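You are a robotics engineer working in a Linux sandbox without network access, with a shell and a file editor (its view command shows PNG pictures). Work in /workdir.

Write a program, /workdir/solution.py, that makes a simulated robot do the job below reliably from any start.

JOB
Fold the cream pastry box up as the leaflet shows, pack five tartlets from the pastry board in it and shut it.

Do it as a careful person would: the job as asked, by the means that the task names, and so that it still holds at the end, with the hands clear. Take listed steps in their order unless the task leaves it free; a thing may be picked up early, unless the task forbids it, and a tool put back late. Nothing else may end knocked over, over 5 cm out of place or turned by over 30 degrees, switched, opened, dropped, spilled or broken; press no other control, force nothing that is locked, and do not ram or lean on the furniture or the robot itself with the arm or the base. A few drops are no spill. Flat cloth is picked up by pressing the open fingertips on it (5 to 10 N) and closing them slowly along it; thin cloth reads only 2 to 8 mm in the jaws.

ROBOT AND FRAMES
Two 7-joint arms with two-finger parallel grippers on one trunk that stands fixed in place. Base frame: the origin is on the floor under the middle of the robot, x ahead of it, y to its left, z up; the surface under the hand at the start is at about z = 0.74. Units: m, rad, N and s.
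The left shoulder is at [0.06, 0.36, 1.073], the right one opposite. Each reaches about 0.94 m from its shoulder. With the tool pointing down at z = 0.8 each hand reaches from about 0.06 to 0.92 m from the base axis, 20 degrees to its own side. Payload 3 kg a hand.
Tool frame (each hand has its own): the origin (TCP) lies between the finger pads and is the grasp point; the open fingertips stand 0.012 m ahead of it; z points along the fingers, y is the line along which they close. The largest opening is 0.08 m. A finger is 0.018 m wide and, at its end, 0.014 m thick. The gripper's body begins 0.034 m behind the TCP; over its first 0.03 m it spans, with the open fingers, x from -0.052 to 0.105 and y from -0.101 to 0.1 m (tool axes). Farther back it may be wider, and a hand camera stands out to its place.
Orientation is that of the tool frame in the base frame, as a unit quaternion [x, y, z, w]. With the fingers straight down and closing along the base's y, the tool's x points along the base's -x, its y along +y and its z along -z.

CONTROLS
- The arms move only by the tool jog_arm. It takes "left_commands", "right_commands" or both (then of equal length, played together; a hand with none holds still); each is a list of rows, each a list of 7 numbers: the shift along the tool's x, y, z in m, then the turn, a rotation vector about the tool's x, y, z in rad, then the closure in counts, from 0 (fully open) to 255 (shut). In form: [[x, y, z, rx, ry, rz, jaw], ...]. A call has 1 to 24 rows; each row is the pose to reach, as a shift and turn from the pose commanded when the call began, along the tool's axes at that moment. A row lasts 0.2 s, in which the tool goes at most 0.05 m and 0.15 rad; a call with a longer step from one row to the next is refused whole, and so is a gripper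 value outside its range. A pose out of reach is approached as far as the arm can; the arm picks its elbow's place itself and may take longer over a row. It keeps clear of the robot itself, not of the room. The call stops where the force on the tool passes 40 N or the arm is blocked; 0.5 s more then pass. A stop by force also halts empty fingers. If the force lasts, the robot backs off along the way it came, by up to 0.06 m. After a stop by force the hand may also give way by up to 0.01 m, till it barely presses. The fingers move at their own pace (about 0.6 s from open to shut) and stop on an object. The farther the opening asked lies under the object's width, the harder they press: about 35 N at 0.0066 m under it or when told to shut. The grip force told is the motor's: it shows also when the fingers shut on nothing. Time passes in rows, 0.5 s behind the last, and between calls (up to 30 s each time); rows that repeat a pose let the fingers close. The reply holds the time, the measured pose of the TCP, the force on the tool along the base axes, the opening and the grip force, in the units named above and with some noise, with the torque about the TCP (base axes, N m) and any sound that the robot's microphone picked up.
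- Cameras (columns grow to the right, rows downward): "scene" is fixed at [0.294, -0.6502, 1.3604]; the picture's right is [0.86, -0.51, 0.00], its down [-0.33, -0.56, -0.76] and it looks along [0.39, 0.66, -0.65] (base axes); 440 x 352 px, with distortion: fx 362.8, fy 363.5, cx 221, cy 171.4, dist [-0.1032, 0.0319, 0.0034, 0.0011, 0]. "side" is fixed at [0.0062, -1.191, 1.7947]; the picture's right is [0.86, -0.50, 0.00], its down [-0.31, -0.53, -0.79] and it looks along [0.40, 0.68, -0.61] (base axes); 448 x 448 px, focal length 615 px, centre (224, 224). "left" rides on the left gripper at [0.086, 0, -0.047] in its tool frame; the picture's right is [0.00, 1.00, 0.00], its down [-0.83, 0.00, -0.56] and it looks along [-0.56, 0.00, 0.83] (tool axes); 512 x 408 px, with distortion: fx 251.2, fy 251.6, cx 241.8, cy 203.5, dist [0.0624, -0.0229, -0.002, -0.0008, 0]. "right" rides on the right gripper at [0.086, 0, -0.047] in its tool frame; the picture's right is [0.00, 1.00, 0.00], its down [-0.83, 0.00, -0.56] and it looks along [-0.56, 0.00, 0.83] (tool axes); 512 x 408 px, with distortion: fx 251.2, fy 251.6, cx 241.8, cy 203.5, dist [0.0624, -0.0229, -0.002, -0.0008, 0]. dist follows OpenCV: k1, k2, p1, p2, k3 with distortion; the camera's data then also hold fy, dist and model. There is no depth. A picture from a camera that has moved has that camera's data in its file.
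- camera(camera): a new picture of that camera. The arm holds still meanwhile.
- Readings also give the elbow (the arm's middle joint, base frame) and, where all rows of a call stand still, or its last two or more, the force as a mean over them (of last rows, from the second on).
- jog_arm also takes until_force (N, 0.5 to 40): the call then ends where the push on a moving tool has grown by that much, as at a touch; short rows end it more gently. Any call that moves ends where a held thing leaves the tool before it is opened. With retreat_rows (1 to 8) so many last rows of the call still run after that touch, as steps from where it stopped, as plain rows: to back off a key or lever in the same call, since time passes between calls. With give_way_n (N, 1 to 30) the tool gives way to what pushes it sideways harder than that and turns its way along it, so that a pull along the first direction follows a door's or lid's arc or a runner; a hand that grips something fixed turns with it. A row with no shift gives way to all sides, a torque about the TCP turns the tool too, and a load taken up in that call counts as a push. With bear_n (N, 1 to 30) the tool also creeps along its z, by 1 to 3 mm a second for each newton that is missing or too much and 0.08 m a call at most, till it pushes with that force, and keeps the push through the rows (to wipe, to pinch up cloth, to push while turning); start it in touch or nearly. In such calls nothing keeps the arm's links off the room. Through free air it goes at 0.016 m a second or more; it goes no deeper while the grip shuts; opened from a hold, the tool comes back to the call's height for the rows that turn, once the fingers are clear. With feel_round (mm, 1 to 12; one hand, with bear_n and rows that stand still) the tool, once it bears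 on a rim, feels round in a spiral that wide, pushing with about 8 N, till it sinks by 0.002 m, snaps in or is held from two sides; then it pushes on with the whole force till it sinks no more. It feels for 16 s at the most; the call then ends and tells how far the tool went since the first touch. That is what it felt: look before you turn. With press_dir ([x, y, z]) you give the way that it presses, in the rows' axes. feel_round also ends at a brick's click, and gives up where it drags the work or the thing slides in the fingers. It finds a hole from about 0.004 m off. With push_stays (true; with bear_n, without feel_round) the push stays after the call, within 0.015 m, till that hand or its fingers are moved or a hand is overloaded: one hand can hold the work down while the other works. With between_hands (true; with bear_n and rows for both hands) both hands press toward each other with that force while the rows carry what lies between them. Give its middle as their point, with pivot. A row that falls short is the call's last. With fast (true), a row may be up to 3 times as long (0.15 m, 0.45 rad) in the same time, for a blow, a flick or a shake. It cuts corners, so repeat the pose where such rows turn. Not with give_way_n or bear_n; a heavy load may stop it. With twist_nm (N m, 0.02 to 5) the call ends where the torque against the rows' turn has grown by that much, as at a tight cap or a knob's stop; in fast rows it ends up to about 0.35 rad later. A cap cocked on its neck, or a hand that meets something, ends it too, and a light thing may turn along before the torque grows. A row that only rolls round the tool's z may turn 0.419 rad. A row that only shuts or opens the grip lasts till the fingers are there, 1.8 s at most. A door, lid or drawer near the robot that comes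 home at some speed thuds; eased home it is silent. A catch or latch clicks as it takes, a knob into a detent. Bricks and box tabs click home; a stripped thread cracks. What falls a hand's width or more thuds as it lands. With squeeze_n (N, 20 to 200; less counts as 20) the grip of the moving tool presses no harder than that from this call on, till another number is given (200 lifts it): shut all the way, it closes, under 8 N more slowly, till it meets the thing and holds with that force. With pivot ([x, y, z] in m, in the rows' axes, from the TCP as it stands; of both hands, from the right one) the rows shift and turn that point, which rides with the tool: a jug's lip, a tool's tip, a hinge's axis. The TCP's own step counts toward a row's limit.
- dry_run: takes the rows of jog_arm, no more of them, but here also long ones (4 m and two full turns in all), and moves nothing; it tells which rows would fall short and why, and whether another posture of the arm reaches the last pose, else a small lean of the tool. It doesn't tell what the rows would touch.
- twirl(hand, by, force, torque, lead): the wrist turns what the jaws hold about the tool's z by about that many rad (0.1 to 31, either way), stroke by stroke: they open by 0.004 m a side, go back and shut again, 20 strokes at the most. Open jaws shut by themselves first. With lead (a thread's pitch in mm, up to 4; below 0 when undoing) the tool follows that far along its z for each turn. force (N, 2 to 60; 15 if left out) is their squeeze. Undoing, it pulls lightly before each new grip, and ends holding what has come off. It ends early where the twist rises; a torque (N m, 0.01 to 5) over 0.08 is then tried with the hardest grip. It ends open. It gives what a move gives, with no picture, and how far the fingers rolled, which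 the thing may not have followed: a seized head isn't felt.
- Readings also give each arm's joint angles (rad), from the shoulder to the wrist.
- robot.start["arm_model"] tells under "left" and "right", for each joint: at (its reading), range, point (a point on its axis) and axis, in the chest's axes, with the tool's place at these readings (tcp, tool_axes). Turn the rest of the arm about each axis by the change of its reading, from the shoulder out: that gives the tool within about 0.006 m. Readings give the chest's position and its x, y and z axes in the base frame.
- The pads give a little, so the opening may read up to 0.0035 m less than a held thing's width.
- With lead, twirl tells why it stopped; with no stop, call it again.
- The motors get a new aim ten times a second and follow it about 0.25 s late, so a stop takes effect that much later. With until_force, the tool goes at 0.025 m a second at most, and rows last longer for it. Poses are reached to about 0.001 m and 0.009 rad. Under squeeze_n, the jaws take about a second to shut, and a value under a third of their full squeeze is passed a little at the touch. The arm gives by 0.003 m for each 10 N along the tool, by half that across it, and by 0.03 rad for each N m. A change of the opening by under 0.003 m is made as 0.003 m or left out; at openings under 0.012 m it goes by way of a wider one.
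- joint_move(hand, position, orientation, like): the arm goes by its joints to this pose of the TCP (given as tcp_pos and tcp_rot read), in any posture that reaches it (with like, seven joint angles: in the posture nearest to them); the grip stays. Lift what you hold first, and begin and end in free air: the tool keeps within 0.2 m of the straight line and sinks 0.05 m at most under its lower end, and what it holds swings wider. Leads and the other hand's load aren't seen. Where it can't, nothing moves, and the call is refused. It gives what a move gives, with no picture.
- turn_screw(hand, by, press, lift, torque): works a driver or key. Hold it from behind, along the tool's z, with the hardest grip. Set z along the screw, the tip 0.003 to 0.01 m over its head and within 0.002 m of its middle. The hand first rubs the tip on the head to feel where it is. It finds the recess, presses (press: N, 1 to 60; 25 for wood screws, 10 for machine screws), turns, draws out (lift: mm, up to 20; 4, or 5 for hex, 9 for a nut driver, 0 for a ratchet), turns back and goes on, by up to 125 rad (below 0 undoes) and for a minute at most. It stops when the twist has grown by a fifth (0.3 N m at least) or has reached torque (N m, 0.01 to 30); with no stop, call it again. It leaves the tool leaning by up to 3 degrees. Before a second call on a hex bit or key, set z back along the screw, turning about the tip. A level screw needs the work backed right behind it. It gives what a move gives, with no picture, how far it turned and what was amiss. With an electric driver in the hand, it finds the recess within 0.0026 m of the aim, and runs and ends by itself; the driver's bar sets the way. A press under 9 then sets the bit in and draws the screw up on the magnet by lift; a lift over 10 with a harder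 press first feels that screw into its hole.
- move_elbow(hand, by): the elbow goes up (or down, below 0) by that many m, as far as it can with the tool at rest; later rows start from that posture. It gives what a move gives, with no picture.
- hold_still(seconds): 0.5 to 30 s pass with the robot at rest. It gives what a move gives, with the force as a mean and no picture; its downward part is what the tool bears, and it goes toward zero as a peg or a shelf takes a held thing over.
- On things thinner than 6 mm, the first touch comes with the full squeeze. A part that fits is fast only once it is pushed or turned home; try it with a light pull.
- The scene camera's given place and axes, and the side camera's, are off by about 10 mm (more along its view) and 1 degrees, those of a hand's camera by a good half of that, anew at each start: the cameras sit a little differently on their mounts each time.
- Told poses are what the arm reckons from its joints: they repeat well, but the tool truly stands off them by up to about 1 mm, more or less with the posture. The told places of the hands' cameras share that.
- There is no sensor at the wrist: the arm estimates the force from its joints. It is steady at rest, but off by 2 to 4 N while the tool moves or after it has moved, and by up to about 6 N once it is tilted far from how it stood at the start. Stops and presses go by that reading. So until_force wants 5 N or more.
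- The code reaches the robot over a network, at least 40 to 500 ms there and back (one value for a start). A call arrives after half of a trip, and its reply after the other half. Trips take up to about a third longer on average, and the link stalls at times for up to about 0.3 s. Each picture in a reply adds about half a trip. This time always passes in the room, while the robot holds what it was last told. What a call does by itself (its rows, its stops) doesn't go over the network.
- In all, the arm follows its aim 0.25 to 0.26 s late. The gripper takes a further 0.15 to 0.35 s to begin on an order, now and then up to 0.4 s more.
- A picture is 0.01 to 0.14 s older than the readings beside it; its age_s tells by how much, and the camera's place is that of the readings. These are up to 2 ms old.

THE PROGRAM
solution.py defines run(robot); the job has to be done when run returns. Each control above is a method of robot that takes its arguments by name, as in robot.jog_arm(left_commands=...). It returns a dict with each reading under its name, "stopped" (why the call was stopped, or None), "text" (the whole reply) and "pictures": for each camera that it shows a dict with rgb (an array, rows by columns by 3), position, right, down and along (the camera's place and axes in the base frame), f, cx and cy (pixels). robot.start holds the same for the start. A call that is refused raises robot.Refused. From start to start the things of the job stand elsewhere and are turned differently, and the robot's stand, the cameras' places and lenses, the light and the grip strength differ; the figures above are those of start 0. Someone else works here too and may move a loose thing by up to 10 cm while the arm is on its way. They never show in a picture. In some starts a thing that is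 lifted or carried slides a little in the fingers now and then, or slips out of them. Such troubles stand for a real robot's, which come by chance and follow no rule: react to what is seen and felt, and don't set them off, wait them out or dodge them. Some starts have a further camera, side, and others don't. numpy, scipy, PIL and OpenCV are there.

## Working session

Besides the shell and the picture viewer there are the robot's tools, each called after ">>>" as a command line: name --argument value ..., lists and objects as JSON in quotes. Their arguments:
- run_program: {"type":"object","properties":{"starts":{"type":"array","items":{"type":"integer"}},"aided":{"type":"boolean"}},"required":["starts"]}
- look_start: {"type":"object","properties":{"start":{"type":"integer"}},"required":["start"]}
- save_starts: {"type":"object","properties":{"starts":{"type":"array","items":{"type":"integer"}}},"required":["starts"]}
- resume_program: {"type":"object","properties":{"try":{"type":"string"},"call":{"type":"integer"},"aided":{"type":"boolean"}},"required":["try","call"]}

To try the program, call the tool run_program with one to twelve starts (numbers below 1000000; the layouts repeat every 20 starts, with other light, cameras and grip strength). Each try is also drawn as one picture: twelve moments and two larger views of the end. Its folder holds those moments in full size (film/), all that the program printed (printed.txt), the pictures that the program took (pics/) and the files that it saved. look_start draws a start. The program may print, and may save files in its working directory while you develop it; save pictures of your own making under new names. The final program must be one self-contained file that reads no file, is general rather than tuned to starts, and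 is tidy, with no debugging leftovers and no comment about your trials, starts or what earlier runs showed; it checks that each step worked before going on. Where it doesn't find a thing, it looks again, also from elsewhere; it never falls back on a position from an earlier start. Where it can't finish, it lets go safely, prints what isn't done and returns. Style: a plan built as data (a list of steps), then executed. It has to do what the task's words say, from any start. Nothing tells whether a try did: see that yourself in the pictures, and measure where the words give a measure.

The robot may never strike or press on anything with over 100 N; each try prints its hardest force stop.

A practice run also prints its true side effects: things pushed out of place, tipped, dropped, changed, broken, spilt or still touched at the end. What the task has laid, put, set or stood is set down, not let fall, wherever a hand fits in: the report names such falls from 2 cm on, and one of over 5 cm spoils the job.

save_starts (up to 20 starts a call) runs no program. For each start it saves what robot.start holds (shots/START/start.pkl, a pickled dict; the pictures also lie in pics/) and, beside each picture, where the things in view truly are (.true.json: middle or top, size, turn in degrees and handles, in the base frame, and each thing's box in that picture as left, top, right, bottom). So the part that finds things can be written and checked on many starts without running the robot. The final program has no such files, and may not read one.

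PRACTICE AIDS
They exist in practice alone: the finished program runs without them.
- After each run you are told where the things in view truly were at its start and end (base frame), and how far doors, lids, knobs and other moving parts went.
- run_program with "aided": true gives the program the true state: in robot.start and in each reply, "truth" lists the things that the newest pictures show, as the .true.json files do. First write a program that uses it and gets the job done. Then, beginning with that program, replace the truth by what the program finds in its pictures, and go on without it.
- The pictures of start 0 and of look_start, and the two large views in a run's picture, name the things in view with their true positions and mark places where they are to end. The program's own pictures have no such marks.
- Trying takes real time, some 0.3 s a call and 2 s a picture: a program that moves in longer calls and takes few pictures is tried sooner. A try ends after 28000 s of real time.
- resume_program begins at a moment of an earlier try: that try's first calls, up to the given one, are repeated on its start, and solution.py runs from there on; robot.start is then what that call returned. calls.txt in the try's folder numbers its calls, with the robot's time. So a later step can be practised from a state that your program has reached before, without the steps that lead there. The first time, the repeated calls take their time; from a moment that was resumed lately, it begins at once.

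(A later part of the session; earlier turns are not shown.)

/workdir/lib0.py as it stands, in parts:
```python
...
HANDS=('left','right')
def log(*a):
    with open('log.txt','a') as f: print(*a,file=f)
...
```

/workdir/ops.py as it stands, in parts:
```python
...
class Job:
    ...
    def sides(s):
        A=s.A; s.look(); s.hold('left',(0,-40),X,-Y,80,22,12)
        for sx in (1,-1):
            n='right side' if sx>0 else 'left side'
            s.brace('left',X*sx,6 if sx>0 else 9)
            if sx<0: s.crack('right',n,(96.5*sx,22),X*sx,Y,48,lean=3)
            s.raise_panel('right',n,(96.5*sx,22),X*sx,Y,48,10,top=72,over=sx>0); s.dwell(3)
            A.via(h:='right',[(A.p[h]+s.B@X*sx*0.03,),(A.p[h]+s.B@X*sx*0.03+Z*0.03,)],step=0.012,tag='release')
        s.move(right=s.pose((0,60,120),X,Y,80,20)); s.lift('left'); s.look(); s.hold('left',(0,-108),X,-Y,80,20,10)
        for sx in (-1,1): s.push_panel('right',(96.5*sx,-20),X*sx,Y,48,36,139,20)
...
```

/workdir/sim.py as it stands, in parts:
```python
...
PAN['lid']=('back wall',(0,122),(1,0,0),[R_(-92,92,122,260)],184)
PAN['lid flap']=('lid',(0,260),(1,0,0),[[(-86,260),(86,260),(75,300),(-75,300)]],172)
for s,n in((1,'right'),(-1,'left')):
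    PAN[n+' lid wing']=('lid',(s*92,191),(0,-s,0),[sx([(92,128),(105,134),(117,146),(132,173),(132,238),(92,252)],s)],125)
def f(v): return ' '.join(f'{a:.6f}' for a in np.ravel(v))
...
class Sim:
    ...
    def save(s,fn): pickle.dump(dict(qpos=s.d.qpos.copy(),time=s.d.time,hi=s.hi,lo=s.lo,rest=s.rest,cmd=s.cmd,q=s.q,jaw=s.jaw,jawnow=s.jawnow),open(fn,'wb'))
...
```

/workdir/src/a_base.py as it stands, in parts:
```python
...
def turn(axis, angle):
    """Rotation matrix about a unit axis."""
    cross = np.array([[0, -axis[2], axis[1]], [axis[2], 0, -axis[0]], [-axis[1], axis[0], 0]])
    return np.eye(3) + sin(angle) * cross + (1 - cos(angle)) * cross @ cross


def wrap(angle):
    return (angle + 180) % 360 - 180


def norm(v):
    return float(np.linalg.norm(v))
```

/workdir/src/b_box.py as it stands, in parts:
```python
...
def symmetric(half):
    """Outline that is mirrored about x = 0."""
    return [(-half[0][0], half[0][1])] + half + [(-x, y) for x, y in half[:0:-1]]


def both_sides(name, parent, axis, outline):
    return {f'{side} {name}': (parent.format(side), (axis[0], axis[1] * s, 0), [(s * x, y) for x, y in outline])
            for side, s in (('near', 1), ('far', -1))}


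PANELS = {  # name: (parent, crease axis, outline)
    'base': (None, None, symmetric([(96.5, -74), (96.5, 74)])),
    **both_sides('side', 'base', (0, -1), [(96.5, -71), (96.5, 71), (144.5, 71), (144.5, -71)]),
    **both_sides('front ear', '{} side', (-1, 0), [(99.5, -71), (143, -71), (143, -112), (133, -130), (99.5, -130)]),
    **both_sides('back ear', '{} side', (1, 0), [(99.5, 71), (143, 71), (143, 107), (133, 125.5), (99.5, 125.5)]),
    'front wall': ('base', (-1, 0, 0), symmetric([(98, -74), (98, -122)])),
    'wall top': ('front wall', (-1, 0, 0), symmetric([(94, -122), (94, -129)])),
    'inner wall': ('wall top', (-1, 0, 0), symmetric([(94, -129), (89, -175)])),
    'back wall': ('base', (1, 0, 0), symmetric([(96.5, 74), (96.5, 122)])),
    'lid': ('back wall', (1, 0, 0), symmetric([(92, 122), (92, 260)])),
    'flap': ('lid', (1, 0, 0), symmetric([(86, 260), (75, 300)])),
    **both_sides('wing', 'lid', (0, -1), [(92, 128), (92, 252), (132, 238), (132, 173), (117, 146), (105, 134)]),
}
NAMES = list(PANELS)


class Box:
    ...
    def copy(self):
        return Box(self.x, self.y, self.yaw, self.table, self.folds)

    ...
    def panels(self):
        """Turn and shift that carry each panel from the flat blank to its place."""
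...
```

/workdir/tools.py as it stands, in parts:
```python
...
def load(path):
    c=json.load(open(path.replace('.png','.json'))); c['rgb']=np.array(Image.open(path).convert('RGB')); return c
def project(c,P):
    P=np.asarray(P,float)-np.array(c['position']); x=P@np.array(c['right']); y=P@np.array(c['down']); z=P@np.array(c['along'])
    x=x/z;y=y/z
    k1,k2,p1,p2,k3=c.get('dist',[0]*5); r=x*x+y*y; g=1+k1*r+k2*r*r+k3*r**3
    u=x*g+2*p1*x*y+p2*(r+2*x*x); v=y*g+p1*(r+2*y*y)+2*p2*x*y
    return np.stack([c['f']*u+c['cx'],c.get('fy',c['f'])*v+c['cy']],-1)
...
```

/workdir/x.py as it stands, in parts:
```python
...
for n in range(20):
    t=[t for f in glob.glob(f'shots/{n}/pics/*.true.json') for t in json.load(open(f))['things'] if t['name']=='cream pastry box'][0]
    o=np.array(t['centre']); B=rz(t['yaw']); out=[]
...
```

View /workdir/tmp/a.png

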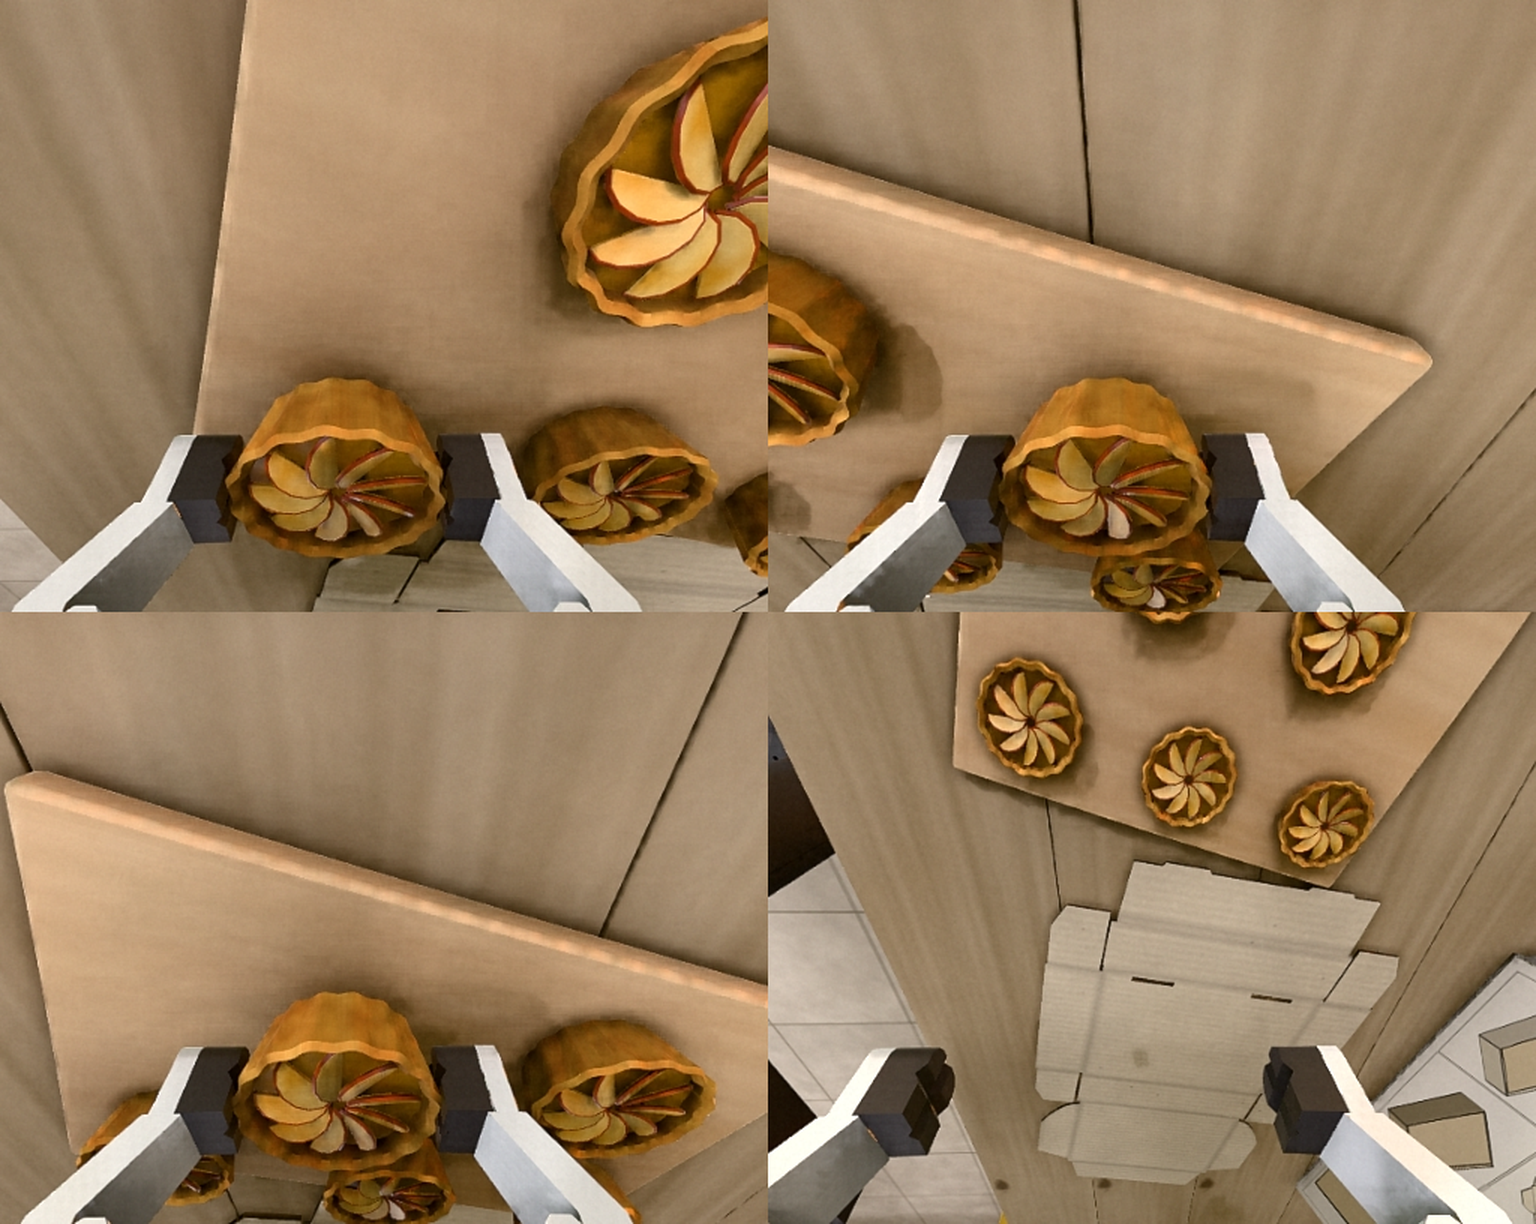

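```bash
cd /workdir; python3 -c "
from PIL import Image
import glob
fs=sorted(glob.glob('runs/050_start0/pics/*_left.png'))
print(fs)
fs=[fs[0],fs[-1]]
ims=[Image.open(f) for f in fs]
W=Image.new('RGB',(512*2,408))
for i,m in enumerate(ims): W.paste(m,(512*(i%2),408*(i//2)))
W.resize((1536,612),Image.LANCZOS).save('tmp/a.png')
"; grep -n "box" runs/050_start0/log.txt | sed -n '1p;30p' | cut -c1-300
```

```text
['runs/050_start0/pics/213_left.png', 'runs/050_start0/pics/222_left.png', 'runs/050_start0/pics/232_left.png', 'runs/050_start0/pics/242_left.png', 'runs/050_start0/pics/251_left.png', 'runs/050_start0/pics/261_left.png']
2:[417.1]  l: e[-0.6  0.2 -0.2] 0.1 F[-1.1 -1.7  0.8] g79.5 r: e[-0.9  0.6  0.6] 0.3 F[-0.7  2.2  2.4] g80.0  | box [0.59, -0.096, 0.741] -179.0 t0 BW=6 FW=89 IW=92 LBE=91 LFE=90 LLW=90 LS=90 lid=6 LF=52 RBE=91 RFE=90 RLW=90 RS=90 WT=87
35:[479.7] to tartlet l: e[ 0.2 -0.5  0. ] 0.2 F[-1.1  1.  -1.1] g66.4  | box [0.59, -0.096, 0.741] -179.0 t0 BW=6 FW=89 LFE=90 LLW=90 lid=6 LF=52 RLW=90 WT=87
```

View /workdir/tmp/a.png

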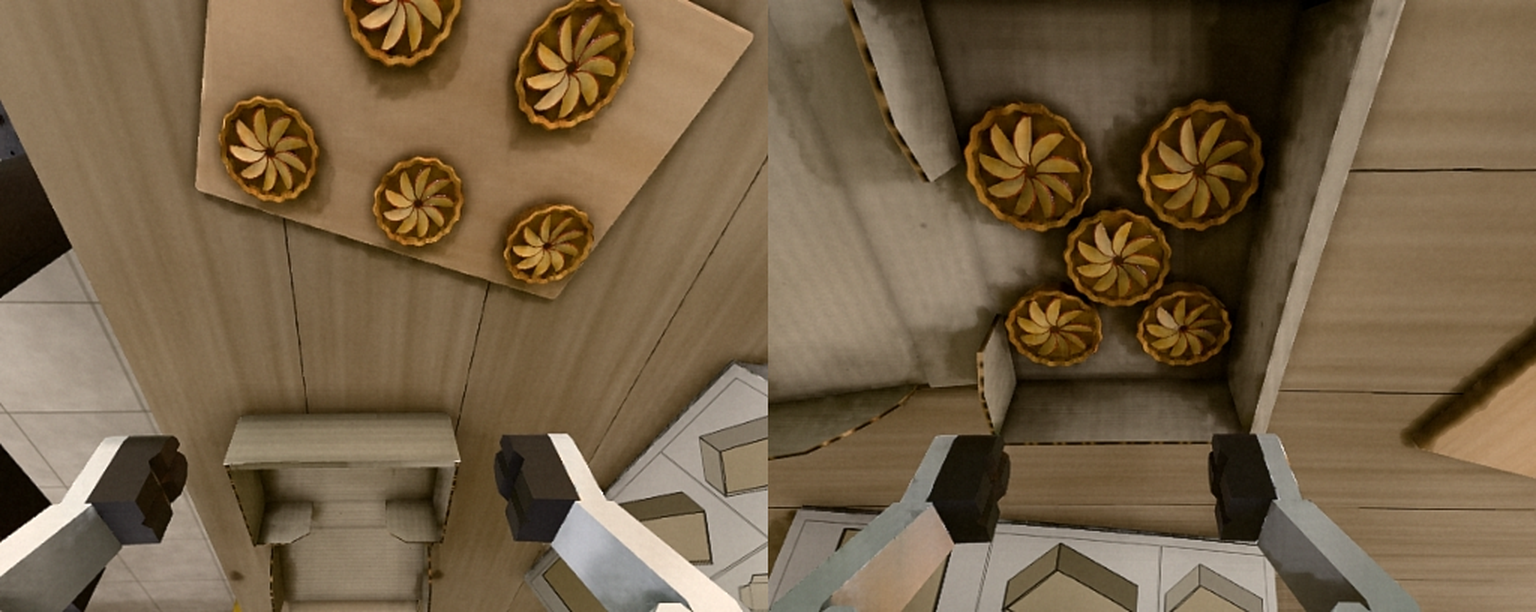

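```bash
cd /workdir; cat > src/c_see.py <<'EOF'


# ---------------------------------------------------------------------------
# Seeing the box: its cut edges are matched to the edges in hand-camera pictures
# ---------------------------------------------------------------------------

SLOTS = [[(s * 36, -69.5), (s * 71, -69.5), (s * 71, -65.5), (s * 36, -65.5)] for s in (1, -1)]
EDGE = 0.06  # step of paleness per pixel that counts as a full edge
BINS = 12


def outward(outline):
    """Corners of an outline, its sides as vectors, and their outward normals."""
    corners = np.array(outline, float)
    sides = np.roll(corners, -1, 0) - corners
    normals = sides[:, ::-1] * (1, -1) / np.linalg.norm(sides, axis=1)[:, None]
    return corners, sides, normals * np.sign(((corners - corners.mean(0)) * normals).sum(1))[:, None]


def edge_marks():
    """Points along the card's free edges: panel, x, y, outward normal, and the fold that hides it while flat."""
    marks = []
    for panel, (name, (parent, _, outline)) in enumerate(PANELS.items()):
        creases = [(NAMES.index(child), np.array(o[:2])) for child, (p, _, o) in PANELS.items() if p == name]
        creases += [(panel, np.array(outline[:2]))] if parent else []
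        for shape, sign in [(outline, 1)] + [(slot, -1) for slot in SLOTS if not parent]:
            for corner, side, normal in zip(*outward(shape)):
                count = int(norm(side) / 5)
                for point in corner + side * (np.arange(count)[:, None] + 0.5) / max(count, 1):
                    on = [fold for fold, (a, b) in creases if norm(point - a) + norm(point - b) < norm(a - b) + 1e-3]
                    marks.append((panel, *point, *(sign * normal), on[0] if on else 0))
    return np.array(marks)


MARKS = edge_marks()
SHAPES = [outward(outline) for _, _, outline in PANELS.values()]


class Mount:
    """How a hand camera sits off its nominal place: a shift and a turn in its own axes."""

    def __init__(self):
        self.error = np.zeros(6)

    def add(self, key, amount):
        self.error[key] += amount


class View:
    """One picture, freed of distortion. Balls (centre, radius) cover the robot's own parts in it."""

    def __init__(self, picture, mount, balls=()):
        self.mount = mount
        self.told_place = 1000 * np.array(picture['position'])
        self.told_axes = np.column_stack([picture['right'], picture['down'], picture['along']])
        self.focal = np.array([picture['f'], picture.get('fy', picture['f'])])
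        self.centre = np.array([picture['cx'], picture['cy']])
        lens = np.block([[np.diag(self.focal), self.centre[:, None]], [Z]])
        self.size = np.array(picture['rgb'].shape[1::-1])
        u, v = cv2.initUndistortRectifyMap(lens, np.array(picture.get('dist', [0.0] * 5), float), None, lens,
                                           self.size.tolist(), cv2.CV_32FC1)
        rgb = cv2.remap(np.float32(picture['rgb']), u, v, cv2.INTER_CUBIC, borderMode=cv2.BORDER_REPLICATE)
        self.logs = np.log(np.maximum(rgb, 0) + 12)
        self.clear = (np.minimum(u, v) > 3) & (u < self.size[0] - 4) & (v < self.size[1] - 4)
        rays = self.rays(np.dstack(np.meshgrid(*map(np.arange, self.size)))).astype(np.float32)
        for middle, radius in balls:
            offset = np.float32(middle - self.place)
            self.clear &= rays @ offset < np.sqrt(max(offset @ offset - radius ** 2, 0))
        paleness = cv2.GaussianBlur(self.logs @ np.float32(PALE), (0, 0), 0.7)
        self.slope = np.dstack([cv2.Scharr(paleness, -1, 1, 0), cv2.Scharr(paleness, -1, 0, 1)]) / 32
        self.slope *= self.clear[..., None]

    @property
    def place(self):
        return self.told_place + self.told_axes @ self.mount.error[:3]

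    @property
    def axes(self):
        return self.told_axes @ Rotation.from_rotvec(self.mount.error[3:], degrees=True).as_matrix()

    def pixels(self, points):
        seen = (points - self.place) @ self.axes
        return seen[..., :2] / np.maximum(seen[..., 2:], 1) * self.focal + self.centre

    def rays(self, pixels):
        flat = (pixels - self.centre) / self.focal
        rays = np.concatenate([flat, np.ones_like(flat[..., :1])], -1) @ self.axes.T
        return rays / np.linalg.norm(rays, axis=-1, keepdims=True)

    def ground(self, pixels, height):
        """Where these pixels lie on a level plane."""
        rays = self.rays(np.asarray(pixels, float))
        return self.place + rays * (height - self.place[2]) / np.minimum(rays[..., 2:], -1e-3)

    def read(self, image, pixels):
        pixels = np.float32(pixels).reshape(len(pixels), -1, 2)
        return cv2.remap(image, pixels[..., 0], pixels[..., 1], cv2.INTER_LINEAR)

    def shows(self, pixels):
        u, v = np.clip(np.rint(pixels), 0, self.size - 1).astype(int).T
        return self.clear[v, u]

    def steps(self, pixels, normals, offsets):
        """Strength of the edges that rise along the normals, at these offsets from the pixels."""
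        slope = self.read(self.slope, pixels[:, None] + offsets[:, None] * normals[:, None])
        across = (slope * normals[:, None]).sum(-1)
        return np.maximum(across, 0) * np.clip(5 * across / (np.linalg.norm(slope, axis=-1) + 1e-6) - 3.7, 0, 1)

    def answers(self, spread):
        """For each direction, how well an edge within spread pixels beats chance."""
        maps, length = [], np.linalg.norm(self.slope, axis=-1) + 1e-6
        disc = cv2.getStructuringElement(cv2.MORPH_ELLIPSE, (2 * spread + 1,) * 2)
        for angle in np.arange(BINS) * 360 / BINS:
            across = self.slope @ np.float32([cos(angle), sin(angle)])
            near = cv2.dilate(np.clip(across / EDGE, 0, 1) * (across > 0.92 * length), disc)
            near = cv2.GaussianBlur(near, (0, 0), spread / 2)
            maps.append((near - 0.2 - 0.5 * cv2.blur(near, (45, 45))) * self.clear)
        return np.array(maps)


class Edges:
    """The box's edges that a view should show. Each rises from dark to pale along its normal."""

    def __init__(self, view, box, panels=NAMES):
        rots, shifts = box.panels()
        eyes = np.einsum('nji,nj->ni', rots, view.place - shifts)
        folds = np.abs([90, *box.folds.values()])
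        marks = MARKS[(folds[MARKS[:, 5].astype(int)] > 50) & np.isin(MARKS[:, 0], [NAMES.index(p) for p in panels])]
        panel = marks[:, 0].astype(int)
        face = np.outer(np.sign(eyes[panel, 2]), Z)
        middle, out = (np.column_stack([marks[:, i:i + 2], 0 * panel]) for i in (1, 3))
        sight = eyes[panel] - middle
        sight /= np.linalg.norm(sight, axis=1)[:, None]
        strip = ((sight * out).sum(1) > 0.45) & (marks[:, 5] == 0)
        rim = (np.abs(sight[:, 2]) > 0.08) & (((sight * out).sum(1) < 0) | (marks[:, 5] == 0))
        self.view, self.box = view, box
        self.panel = np.r_[panel[rim], panel[strip]]
        self.local = np.r_[(middle + face * CARD / 2)[rim], (middle - face * CARD / 2)[strip]]
        self.weight = np.r_[np.where(marks[rim, 5] == 0, 1, 0.5), np.full(strip.sum(), 0.5)]
        along, pale = np.cross(np.r_[out[rim], out[strip]], Z), np.r_[-out[rim], -face[strip]]
        points = self.points()
        pixels = view.pixels(points)
        along, pale = (view.pixels(points + np.einsum('nij,nj->ni', rots[self.panel], d)) - pixels
                       for d in (along, pale))
        normal = along[:, ::-1] * (1, -1) / (np.linalg.norm(along, axis=1)[:, None] + 1e-9)
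        self.normal = normal * np.sign((normal * pale).sum(1))[:, None]
        self.weight *= np.clip(np.linalg.norm(along, axis=1) * 2, 0, 1)
        self.keep(~self.hidden(points, rots, shifts, eyes))

    def keep(self, which):
        self.panel, self.local, self.weight, self.normal = (
            a[which] for a in (self.panel, self.local, self.weight, self.normal))
        return self

    def hidden(self, points, rots, shifts, eyes):
        hidden = np.zeros(len(points), bool)
        for panel, (corners, _, normals) in enumerate(SHAPES):
            local, eye = (points - shifts[panel]) @ rots[panel], eyes[panel]
            share = (np.sign(eye[2]) * CARD / 2 - local[:, 2]) / (eye[2] - local[:, 2] + 1e-9)
            hit = (local + share[:, None] * (eye - local))[:, :2]
            inside = (hit @ normals.T - (corners * normals).sum(1) < 0.3).all(1)
            hidden |= inside & (share > 1e-3) & (share < 1) & (self.panel != panel)
        return hidden

    def points(self):
        rots, shifts = self.box.panels()
        return np.einsum('nij,nj->ni', rots[self.panel], self.local) + shifts[self.panel]

    def pixels(self):
        return self.view.pixels(self.points())

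    def in_view(self):
        return self.keep(self.view.shows(self.pixels()))

    def support(self):
        """How much of these edges the picture shows within a pixel or so, and how much there is."""
        if not len(self.in_view().panel):
            return 0.0, 0.0
        steps = self.view.steps(self.pixels(), self.normal, np.array([-1, 0, 1])).max(1)
        return float(np.minimum(steps / EDGE, 1) @ self.weight), float(self.weight.sum())

    def lock_on(self, radius):
        """Pairs each edge point with the picture's edge across it."""
        self.target = np.zeros((0, 2))
        if not len(self.in_view().panel):
            return self
        offsets, pixels = np.arange(-radius, radius + 0.1, 0.25), self.pixels()
        steps = self.view.steps(pixels, self.normal, offsets)
        peak = (steps >= np.roll(steps, 1, 1)) & (steps >= np.roll(steps, -1, 1)) & (np.abs(offsets) < radius)
        merit = peak * np.tanh(steps / EDGE) * np.exp(-0.7 * (offsets / radius) ** 2)
        found = merit.max(1) > 0.2
        self.target = (pixels + offsets[merit.argmax(1), None] * self.normal)[found]
        self.weight = self.weight * merit.max(1)
        return self.keep(found)

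    def misses(self):
        return ((self.pixels() - self.target) * self.normal).sum(1)


def search(views, box, reach, swing, step, panels=NAMES):
    """The best place for the box within reach and swing of where it is thought to be."""
    line = np.arange(-reach, reach + 0.1, step)
    shifts = np.array([(x, y, 0) for x in line for y in line])
    totals, yaws = [], box.yaw + np.linspace(-swing, swing, 1 + 2 * int(np.ceil(2.5 * swing / step)))
    answers = [view.answers(int(np.clip(0.7 * step * view.focal[0] / norm(view.place - box.origin), 1, 6)))
               for view in views]
    for yaw in yaws:
        total = np.zeros(len(shifts))
        for view, answer in zip(views, answers):
            edges = Edges(view, Box(box.x, box.y, yaw, box.table, box.folds), panels)
            edges.keep(slice(None, None, 1 + len(edges.panel) * len(shifts) // 400000))
            seen = np.float32((edges.points() - view.place) @ view.axes) + np.float32(shifts @ view.axes)[:, None]
            depth = np.maximum(seen[..., 2], 1)
            u, v = (np.clip(seen[..., i] / depth * np.float32(view.focal[i]) + np.float32(view.centre[i] + 0.5),
                            0, view.size[i] - 1).astype(np.int32) for i in (0, 1))
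            bins = np.rint(np.arctan2(*edges.normal.T[::-1]) * BINS / (2 * np.pi)).astype(int) % BINS
            total += answer[bins, v, u] @ edges.weight
        totals.append(total)
    i, j = np.unravel_index(np.argmax(totals), np.shape(totals))
    return Box(box.x + shifts[j, 0], box.y + shifts[j, 1], yaws[i], box.table, box.folds)


def refine(sightings, slack, panels=NAMES, radii=(4, 3, 2, 2)):
    """Robust least squares. sightings: (view, box); slack: (owner, key, expected error)."""
    sigma, moved = np.array([s for _, _, s in slack], float), np.zeros(len(slack))
    for radius in radii:
        edges = [Edges(view, box, panels).lock_on(radius) for view, box in sightings]
        weight = np.concatenate([e.weight for e in edges]) / 2
        misses, slopes = np.concatenate([e.misses() for e in edges]), []
        for owner, key, _ in slack:
            owner.add(key, 0.01)
            slopes.append((np.concatenate([e.misses() for e in edges]) - misses) / 0.01)
            owner.add(key, -0.01)
        slopes, change = np.transpose(slopes), np.zeros(len(slack))
        for _ in range(6):
            trust = weight / (1 + ((misses + slopes @ change) / (0.3 * radius)) ** 2) ** 2
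            change = -np.linalg.solve((slopes.T * trust) @ slopes + np.diag(sigma ** -2),
                                      (slopes.T * trust) @ misses + moved / sigma ** 2)
        moved += change
        for (owner, key, _), amount in zip(slack, change):
            owner.add(key, amount)


def loose(box):
    return [(box, 'x', 20), (box, 'y', 20), (box, 'yaw', 10)]


def agreement(views, box, panels=NAMES):
    """The share of the box's edges in view that the pictures bear out, and how many those are."""
    found, expected = np.sum([Edges(view, box, panels).support() for view in views], 0)
    return found / max(expected, 1), expected


def hand_balls(place, axes, gap, elbow=None):
    """Balls that cover a hand's fingers; with the elbow's place, also its body and forearm."""
    balls = [((0, s * (gap / 2 + y), z), r) for s in (1, -1)
             for y, z, r in ((7, 5, 15), (8, -6, 15), (14, -17, 15), (18, -28, 16), (18, -38, 17))]
    if elbow is None:
        return [(place + axes @ p, r) for p, r in balls]
    balls += [((0, y, -65), 42) for y in (-70, -35, 0, 35, 70)]
    balls += [((-35, 0, -58), 28), ((88, 0, -64), 24), ((55, 0, -80), 16), ((0, 0, -130), 58), ((0, 0, -200), 62)]
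    wrist = place - 230 * axes[:, 2]
    return [(place + axes @ p, r) for p, r in balls] + [(p, 85) for p in np.linspace(wrist, elbow, 6)]
EOF
cat > vt.py <<'EOF'
"""offline helpers for the vision tests"""
import json,glob,time,sys
PALE=(-1.0,0,2.0)
for f in ('a_base','b_box','c_see'): exec(open(f'src/{f}.py').read())
from tools import load
np.set_printoptions(suppress=True,precision=2,linewidth=170)
FLAT={'':(0,0),'right side':(96.5,0),'left side':(-96.5,0),'back wall':(0,74),'front wall':(0,-74),'lid':(0,122),'wall top':(0,-122),'inner wall':(0,-129),'lid flap':(0,260),
 'right lid wing':(92,191),'left lid wing':(-92,191)}
def myname(n): return n.replace('cream pastry box','').strip().replace('right','near').replace('left','far').replace('lid wing','wing').replace('lid flap','flap')
def truebox(truth):
    parts={t['name'].replace('cream pastry box','').strip():t for t in truth if t['name'].startswith('cream')}
    P=[];Q=[]
    for n,q in list(FLAT.items())[:9]:
        if n not in parts: continue
        p=parts[n].get('pivot',parts[n].get('centre'))
        if p[2]<0.7435: P.append(p[:2]);Q.append(q)
    P=np.array(P)*1000;Q=np.array(Q,float); yaw=parts['']['yaw'] if '' in parts else None
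    if len(P)>3 or yaw is None:
        p=P-P.mean(0);q=Q-Q.mean(0); y=np.degrees(np.arctan2((q[:,0]*p[:,1]-q[:,1]*p[:,0]).sum(),(p*q).sum()))
        yaw=y if yaw is None else yaw+np.clip(wrap(y-yaw),-.5,.5)
    o=P.mean(0)-turn(Z,yaw)[:2,:2]@Q.mean(0); b=Box(*o,yaw%360,740.)
    for n,t in parts.items():
        if myname(n) in b.folds: b.folds[myname(n)]=t['now']
    return b
CAM=np.array([86,0,-47.]); CAMR=np.array([[0,1,0],[-0.828,0,-0.561],[-0.561,0,0.828]]).T
def own(pic,gap=80):
    C=np.column_stack([pic['right'],pic['down'],pic['along']]); R=C@CAMR.T
    return hand_balls(1000*np.array(pic['position'])-R@CAM,R,gap)
def draw(view,box,k=2,panels=NAMES):
    im=np.clip(np.exp(view.logs)-12,0,255).astype(np.uint8); im[~view.clear]//=2
    im=cv2.resize(im,None,fx=k,fy=k,interpolation=cv2.INTER_CUBIC)
    e=Edges(view,box,panels).in_view()
    if len(e.panel):
        st=view.steps(e.pixels(),e.normal,np.array([-1,0,1])).max(1)/EDGE
        for p,s in zip(e.pixels(),st): cv2.circle(im,tuple(np.rint(((p+.5)*k-.5)*16).astype(int).tolist()),14,(0,255,0) if s>.7 else (255,255,0) if s>.35 else (255,0,0),-1,cv2.LINE_AA,4)
    return im
def sheet(ims,cols=2,fn='tmp/a.png'):
    while len(ims)%cols: ims=ims+[ims[0]*0]
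    cv2.imwrite(fn,np.vstack([np.hstack(ims[i:i+cols]) for i in range(0,len(ims),cols)])[...,::-1])
def diff(a,b): return np.array([a.x-b.x,a.y-b.y,wrap(a.yaw-b.yaw)])
EOF
cat > v1.py <<'EOF'
exec(open('vt.py').read())
for st in (26,29,31,36):
    d=f'runs/055_start{st}'; data=json.load(open(d+'/data.json')); fs=sorted(glob.glob(d+'/pics/0*_left.png')+glob.glob(d+'/pics/0*_right.png'))[2:]
    M={h:Mount() for h in HANDS}; T=truebox(data[0]['truth']); t=time.time()
    V=[View(p:=load(f),M[x['hand']],own(p)) for f,x in zip(fs,data)]; t1=time.time()
    b=search(V[:1],Box(640,-150,180,740),240,180,10); t2=time.time(); d0=diff(b,T)
    b=search(V[:1],b,12,5,3); refine([(V[0],b)],loose(b)); print(st,d0,diff(b,T),agreement(V[:1],b),f'{t1-t:.1f} {t2-t1:.1f} {time.time()-t2:.1f}')
    # per-view pre-alignment then bundle
    use=[0,2,3,4,5,6,7]
    sl=loose(b)+[(M[h],i,5 if i<3 else .6) for h in HANDS for i in range(6)]
    t=time.time(); refine([(V[i],b) for i in use],sl,radii=(12,9,6,4,3,2,2))
    print('  ',diff(b,T),M['right'].error,M['left'].error,[round(agreement([V[i]],b)[0],2) for i in use],f'{time.time()-t:.1f}')
    if st==26: sheet([draw(V[i],b) for i in (2,5)])
EOF
python3 v1.py
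```

```text
26 [-5.56  5.55  0.67] [-2.97  2.79 -0.33] (np.float64(0.9466283299088178), np.float64(398.44528054443373)) 0.3 0.9 0.1
   [0.47 0.4  0.09] [-4.15  0.37  3.51 -0.11  0.07 -0.59] [-1.11  7.94  0.82  0.45 -0.27  0.3 ] [np.float64(0.95), np.float64(0.99), np.float64(0.97), np.float64(0.82), np.float64(0.97), np.float64(0.84), np.float64(0.81)] 0.4
29 [-10.56  -4.24   1.5 ] [-4.26 -0.84 -0.12] (np.float64(0.9222694548121609), np.float64(400.1583695216992)) 0.2 0.9 0.1
   [-1.19  0.64 -0.33] [-3.39  3.12 -7.11 -0.07  0.62  0.55] [ 3.95  0.99  3.11 -0.12 -0.46  0.81] [np.float64(0.98), np.float64(0.99), np.float64(1.0), np.float64(0.99), np.float64(0.97), np.float64(0.97), np.float64(0.97)] 0.4
31 [-3.27  2.85 -0.8 ] [-6.33  4.18  0.07] (np.float64(0.9457883650605142), np.float64(367.96719609603247)) 0.2 0.9 0.1
   [-0.96 -1.16 -0.35] [-1.3   3.37  0.44 -0.19 -0.34  0.27] [ 1.57  7.9  -4.12 -0.01 -0.01  0.79] [np.float64(0.95), np.float64(0.99), np.float64(0.99), np.float64(0.98), np.float64(0.95), np.float64(0.9), np.float64(0.94)] 0.4
36 [ 3.05  8.27 -0.65] [-0.01  2.22  0.09] (np.float64(0.9206005944866555), np.float64(414.8201830392737)) 0.2 0.8 0.1
   [0.54 0.96 0.07] [-1.35  1.81 -4.38 -0.04 -0.14 -0.04] [-2.77 -3.67 -1.6   0.07 -0.    0.92] [np.float64(0.96), np.float64(0.97), np.float64(0.95), np.float64(0.88), np.float64(0.99), np.float64(0.91), np.float64(0.82)] 0.4
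```

View /workdir/tmp/a.png

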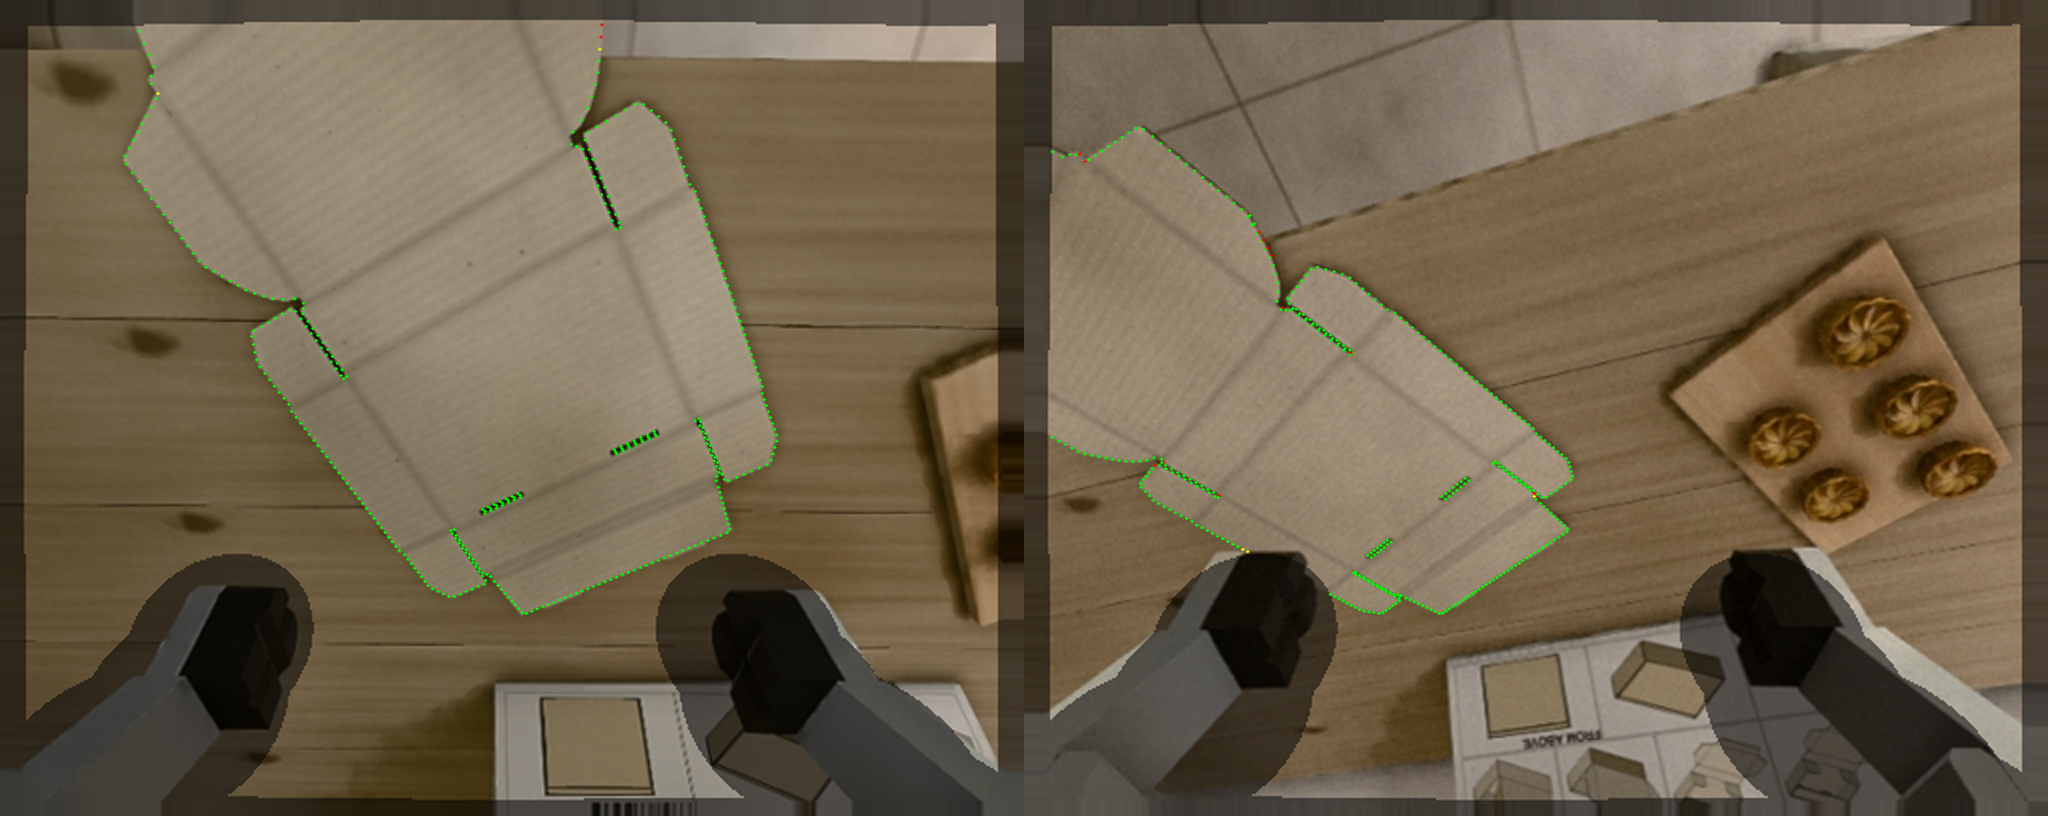

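```bash
cd /workdir; cat > v2.py <<'EOF'
exec(open('vt.py').read())
acc={}
for st in (26,29,31,36):
    d=f'runs/055_start{st}'; data=json.load(open(d+'/data.json')); fs=sorted(glob.glob(d+'/pics/0*_left.png')+glob.glob(d+'/pics/0*_right.png'))[2:]
    M={h:Mount() for h in HANDS}; T=truebox(data[0]['truth']); b=T.copy()
    V=[View(p:=load(f),M[x['hand']],own(p)) for f,x in zip(fs,data)]
    use=[0,2,3,4,5,6,7]
    sl=loose(b)+[(M[h],i,5 if i<3 else .6) for h in HANDS for i in range(6)]
    refine([(V[i],b) for i in use],sl,radii=(12,9,6,4,3,2,2))
    print(st,diff(b,T),M['right'].error,M['left'].error)
    for i in use:
        bb=b.copy(); refine([(V[i],bb)],loose(bb)); print(diff(bb,T),end=' ')
        e=Edges(V[i],b).lock_on(3); m=e.misses(); P=e.points()
        top=e.local[:,2]>0
        G=(V[i].ground(e.target,743)-P)@b.axes
        for k in np.where(top)[0]:
            j=np.argmin(np.linalg.norm(MARKS[:,1:3]-e.local[k,:2],axis=1)+100*(MARKS[:,0]!=e.panel[k])); n=MARKS[j,3:5]
            facing=(b.axes[:2,:2]@n)@(V[i].place-P[k])[:2]/norm(V[i].place-P[k])
            key=(NAMES[e.panel[k]].replace('near ','').replace('far ',''),round(n[0]*np.sign(e.local[k,0]),1)+0,round(n[1],1)+0)
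            if key[0]=='inner wall' and n[1]<-.9: key+=(36<abs(e.local[k,0])<71,)
            if key[0]=='base': key+=(round(abs(e.local[k,0])/20) if abs(n[0])>.5 else round(e.local[k,1]),)
            acc.setdefault(key,[]).append((G[k,:2]@n,facing))
    print()
for k,v in sorted(acc.items()):
    v=np.array(v); a=v[v[:,1]<0,0]; c=v[v[:,1]>=0,0]
    if len(v)>15: print(k,len(a),len(c),np.array([np.median(a) if len(a) else 9,np.median(c) if len(c) else 9,np.std(v[:,0])]))
EOF
python3 v2.py | sed 's/np.float64//g; s/np.//g'
```

```text
26 [0.47 0.38 0.09] [-4.17  0.37  3.52 -0.11  0.07 -0.59] [-1.09  7.93  0.81  0.45 -0.27  0.3 ]
[0.26 0.4  0.1 ] [0.47 0.16 0.01] [0.52 0.56 0.09] [0.62 0.29 0.05] [0.56 0.45 0.04] [0.41 0.53 0.17] [0.4  0.42 0.11] 
29 [-1.19  0.63 -0.33] [-3.4   3.1  -7.1  -0.07  0.62  0.56] [ 3.95  1.03  3.1  -0.11 -0.46  0.81]
[-1.93 -0.01 -0.24] [-1.2   0.97 -0.32] [-1.24  1.15 -0.32] [-1.32  0.6  -0.21] [-0.96  0.36 -0.31] [-1.19  0.46 -0.42] [-1.08  0.82 -0.41] 
31 [-0.96 -1.16 -0.35] [-1.3   3.36  0.44 -0.19 -0.34  0.27] [ 1.5   7.89 -4.14 -0.01 -0.01  0.79]
[-1.42 -1.33 -0.3 ] [-1.05 -1.3  -0.24] [-1.04 -0.91 -0.28] [-0.98 -1.46 -0.35] [-0.82 -1.18 -0.49] [-0.82 -0.41 -0.54] [-1.19 -0.88 -0.53] 
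36 [0.54 0.95 0.07] [-1.34  1.8  -4.38 -0.05 -0.14 -0.04] [-2.81 -3.73 -1.59  0.06  0.    0.92]
[0.64 0.77 0.04] [0.45 0.93 0.07] [0.53 0.92 0.11] [0.47 0.79 0.06] [0.72 1.33 0.09] [ 0.53  1.   -0.02] [0.55 1.41 0.07] 
('back ear', (-1.0), (0.0)) 112 411 [-0.8  -0.47  0.72]
('back ear', (0.0), (1.0)) 239 60 [1.03 0.99 0.66]
('back ear', (0.9), (0.5)) 178 16 [-0.4   0.03  0.55]
('back ear', (1.0), (0.0)) 298 49 [-0.45 -0.01  0.57]
('back wall', (0.0), (1.0)) 28 9 [0.58 0.99 1.31]
('back wall', (1.0), (0.0)) 369 109 [-0.5  -0.3   0.87]
('base', (0.0), (-1.0), -66) 238 154 [-0.41 -0.41  0.61]
('base', (0.0), (1.0), -70) 154 238 [-0.38  0.    0.71]
('base', (1.0), (0.0), 5) 82 18 [-1.49 -0.79  1.18]
('flap', (0.0), (1.0)) 470 0 [-0.02  9.    0.81]
('flap', (1.0), (0.3)) 212 23 [0.82 0.88 0.93]
('front ear', (-1.0), (0.0)) 132 465 [-0.88 -1.09  0.74]
('front ear', (0.0), (-1.0)) 206 112 [0.74 0.74 0.53]
('front ear', (0.9), (-0.5)) 164 44 [-0.5  -0.56  0.58]
('front ear', (1.0), (0.0)) 360 56 [-0.41  0.01  0.72]
('front wall', (0.0), (-1.0)) 35 16 [0.03 0.97 0.74]
('front wall', (1.0), (0.0)) 361 112 [-1.18 -0.84  0.89]
('inner wall', (0.0), (-1.0), False_) 460 161 [0.01 0.02 0.54]
('inner wall', (0.0), (-1.0), True_) 225 82 [2.99 3.06 0.51]
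('inner wall', (1.0), (-0.1)) 377 108 [1.14 0.96 0.76]
('lid', (0.0), (1.0)) 29 0 [0.43 9.   1.09]
('lid', (1.0), (0.0)) 79 22 [0.27 0.5  1.38]
('side', (0.0), (-1.0)) 34 22 [-1.02 -0.41  0.93]
('side', (0.0), (1.0)) 35 20 [-0.66  0.32  1.65]
('side', (1.0), (0.0)) 1276 196 [0.   0.4  0.51]
('wall top', (1.0), (0.0)) 40 14 [-0.02  0.15  0.93]
('wing', (0.3), (0.9)) 232 0 [0.99 9.   1.22]
('wing', (0.4), (-0.9)) 38 68 [0.86 0.7  0.7 ]
('wing', (0.7), (-0.7)) 69 81 [0.71 0.57 0.58]
('wing', (0.9), (-0.5)) 129 130 [0.47 0.45 0.62]
('wing', (1.0), (0.0)) 367 77 [-0.02 -0.48  0.62]
```

```bash
cd /workdir; python3 - <<'EOF'
import re
p='src/b_box.py'; s=open(p).read()
a=s.index("PANELS = {"); b=s.index("NAMES = list")
s=s[:a]+'''PANELS = {  # name: (parent, crease axis, outline)
    'base': (None, None, symmetric([(96.5, -74), (96.5, 74)])),
    **both_sides('side', 'base', (0, -1), [(96.5, -71), (96.5, 71), (144.5, 71), (144.5, -71)]),
    **both_sides('front ear', '{} side', (-1, 0),
                 [(100.3, -71), (142.6, -71), (142.6, -112), (132, -130.7), (100.3, -130.7)]),
    **both_sides('back ear', '{} side', (1, 0), [(100, 71), (142.6, 71), (142.6, 107), (132, 126.5), (100, 126.5)]),
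    'front wall': ('base', (-1, 0, 0), symmetric([(96.5, -74), (96.5, -122)])),
    'wall top': ('front wall', (-1, 0, 0), symmetric([(94.5, -122), (94.5, -129)])),
    'inner wall': ('wall top', (-1, 0, 0), symmetric([(94.5, -129), (90.5, -175)])),
    **both_sides('tab', 'inner wall', (-1, 0), [(36, -175), (71, -175), (71, -178), (36, -178)]),
    'back wall': ('base', (1, 0, 0), symmetric([(96.5, 74), (96.5, 122)])),
    'lid': ('back wall', (1, 0, 0), symmetric([(92, 122), (92, 260)])),
    'flap': ('lid', (1, 0, 0), symmetric([(87, 260), (75.7, 300)])),
    **both_sides('wing', 'lid', (0, -1), [(92, 127), (92, 253), (132, 239), (132, 172), (117.5, 145.7), (105.4, 133.3)]),
}
'''+s[b:]
open(p,'w').write(s)
p='src/c_see.py'; s=open(p).read()
s=s.replace("[(s * 36, -69.5), (s * 71, -69.5), (s * 71, -65.5), (s * 36, -65.5)]","[(s * 36, -69.7), (s * 71, -69.7), (s * 71, -65.2), (s * 36, -65.2)]")
s=s.replace("y, z, r in ((7, 5, 15), (8, -6, 15), (14, -17, 15), (18, -28, 16), (18, -38, 17))","y, z, r in ((8, 5, 16), (10, -6, 17), (16, -17, 18), (20, -28, 19), (20, -38, 20))")
open(p,'w').write(s)
EOF
python3 v2.py | sed 's/np.float64//g; s/np.//g' | head -8
python3 - <<'EOF'
import json,glob,numpy as np
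for n in range(20):
    T={}
    for f in glob.glob(f'/workdir/shots/{n}/pics/*.true.json'):
        for t in json.load(open(f))['things']: T.setdefault(t['name'],t)
    b=T['pastry board']; a=np.radians(b['yaw']); R=np.array([[np.cos(a),-np.sin(a)],[np.sin(a),np.cos(a)]])
    C=np.array(b['centre'][:2])+np.array([[80,125],[-80,125],[80,-125],[-80,-125]])/1000@R.T; C=C[np.argsort(C[:,1])]
    bx=T['cream pastry box']; L=[k for k in T if 'leaf' in k or 'instr' in k]
    print(n,'box',bx['centre'][:2],bx['yaw'],'corners',np.round(C[:2],3).tolist(),[ (T[k]['centre'][:2],T[k].get('size')[:2],T[k]['yaw']) for k in L])
print(list(T))
for st in (26,29,31,36):
    d=json.load(open(f'/workdir/runs/055_start{st}/data.json'))
    print(st,{tuple(t['centre']) for x in d for t in x['truth'] if t['name'] in('cream pastry box','pastry board')})
EOF
```

```text
26 [0.48 0.46 0.11] [-4.3   0.3   3.47 -0.13  0.09 -0.63] [-0.92  8.11  0.66  0.47 -0.28  0.29]
[0.37 0.56 0.12] [0.53 0.27 0.07] [0.44 0.52 0.11] [0.56 0.42 0.11] [0.53 0.48 0.09] [0.45 0.55 0.17] [0.39 0.43 0.12] 
29 [-1.19  0.61 -0.34] [-3.36  3.06 -7.13 -0.09  0.61  0.58] [ 3.91  0.63  3.07 -0.16 -0.45  0.8 ]
[-1.81 -0.05 -0.27] [-1.19  0.83 -0.31] [-1.24  0.79 -0.34] [-1.28  0.64 -0.31] [-1.06  0.4  -0.35] [-1.15  0.5  -0.4 ] [-1.09  0.77 -0.39] 
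31 [-0.95 -1.15 -0.35] [-1.17  3.31  0.38 -0.21 -0.37  0.28] [ 1.3   7.68 -3.99 -0.03  0.01  0.79]
[-1.37 -1.42 -0.3 ] [-1.01 -1.19 -0.28] [-0.97 -0.92 -0.31] [-0.97 -1.31 -0.33] [-0.88 -1.35 -0.39] [-0.75 -0.73 -0.5 ] [-1.22 -0.96 -0.5 ] 
36 [0.59 0.92 0.05] [-1.28  2.13 -4.37 -0.   -0.15 -0.02] [-2.73 -3.87 -1.43  0.05  0.    0.89]
[0.67 0.62 0.04] [0.56 0.91 0.05] [0.5  0.62 0.08] [0.45 0.76 0.05] [0.85 1.34 0.01] [0.53 1.05 0.02] [0.6  1.36 0.07] Traceback (most recent call last):
  File "<stdin>", line 6, in <module>
KeyError: 'pastry board'
```

```bash
cd /workdir; python3 - <<'EOF'
import json,glob,numpy as np
for n in range(20):
    T={}
    for f in glob.glob(f'/workdir/shots/{n}/pics/*.true.json'):
        for t in json.load(open(f))['things']: T.setdefault(t['name'],t)
    if 'pastry board' not in T: print(n,'no board'); continue
    b=T['pastry board']; a=np.radians(b['yaw']); R=np.array([[np.cos(a),-np.sin(a)],[np.sin(a),np.cos(a)]])
    C=np.array(b['centre'][:2])+np.array([[80,125],[-80,125],[80,-125],[-80,-125]])/1000@R.T; C=C[np.argsort(C[:,1])]
    bx=T['cream pastry box']; L=[k for k in T if 'leaf' in k or 'instr' in k]
    print(n,'box',bx['centre'][:2],bx['yaw'],'corners',np.round(C[:2],2).tolist(),[ (T[k]['centre'][:2],T[k].get('size')[:2],T[k]['yaw']) for k in L])
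print([k for k in T if not k.startswith('cream')])
for st in (26,29,31,36):
    d=json.load(open(f'/workdir/runs/055_start{st}/data.json'))
    print(st,{tuple(t['centre']) for x in d for t in x['truth'] if t['name'] in('cream pastry box','pastry board')})
EOF
```

```text
0 no board
1 box [0.592, -0.176] 169.0 corners [[0.73, 0.12], [0.5, 0.22]] []
2 box [0.658, -0.16] -180.0 corners [[0.71, 0.12], [0.57, 0.18]] []
3 box [0.682, -0.168] 178.0 corners [[0.52, 0.01], [0.77, 0.03]] []
4 box [0.68, -0.269] 143.0 corners [[0.59, -0.02], [0.5, 0.11]] []
5 no board
6 no board
7 box [0.692, -0.195] 140.0 corners [[0.64, 0.0], [0.73, 0.14]] []
8 box [0.635, -0.189] -125.0 corners [[0.57, 0.16], [0.81, 0.24]] []
9 box [0.681, -0.176] -178.0 corners [[0.8, 0.06], [0.57, 0.17]] []
10 box [0.695, -0.199] 164.0 corners [[0.81, 0.08], [0.65, 0.09]] []
11 no board
12 no board
13 no board
14 no board
15 no board
16 box [0.557, -0.168] 165.0 corners [[0.52, 0.08], [0.77, 0.1]] []
17 no board
18 box [0.638, -0.123] -162.0 corners [[0.73, 0.09], [0.57, 0.14]] []
19 no board
['tartlet']
26 {(0.706, -0.226, 0.741), (0.756, 0.169, 0.746)}
29 {(0.681, -0.176, 0.741), (0.72, 0.187, 0.746)}
31 {(0.693, -0.293, 0.741), (0.736, 0.194, 0.746)}
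36 {(0.644, 0.173, 0.746), (0.557, -0.168, 0.741)}
```

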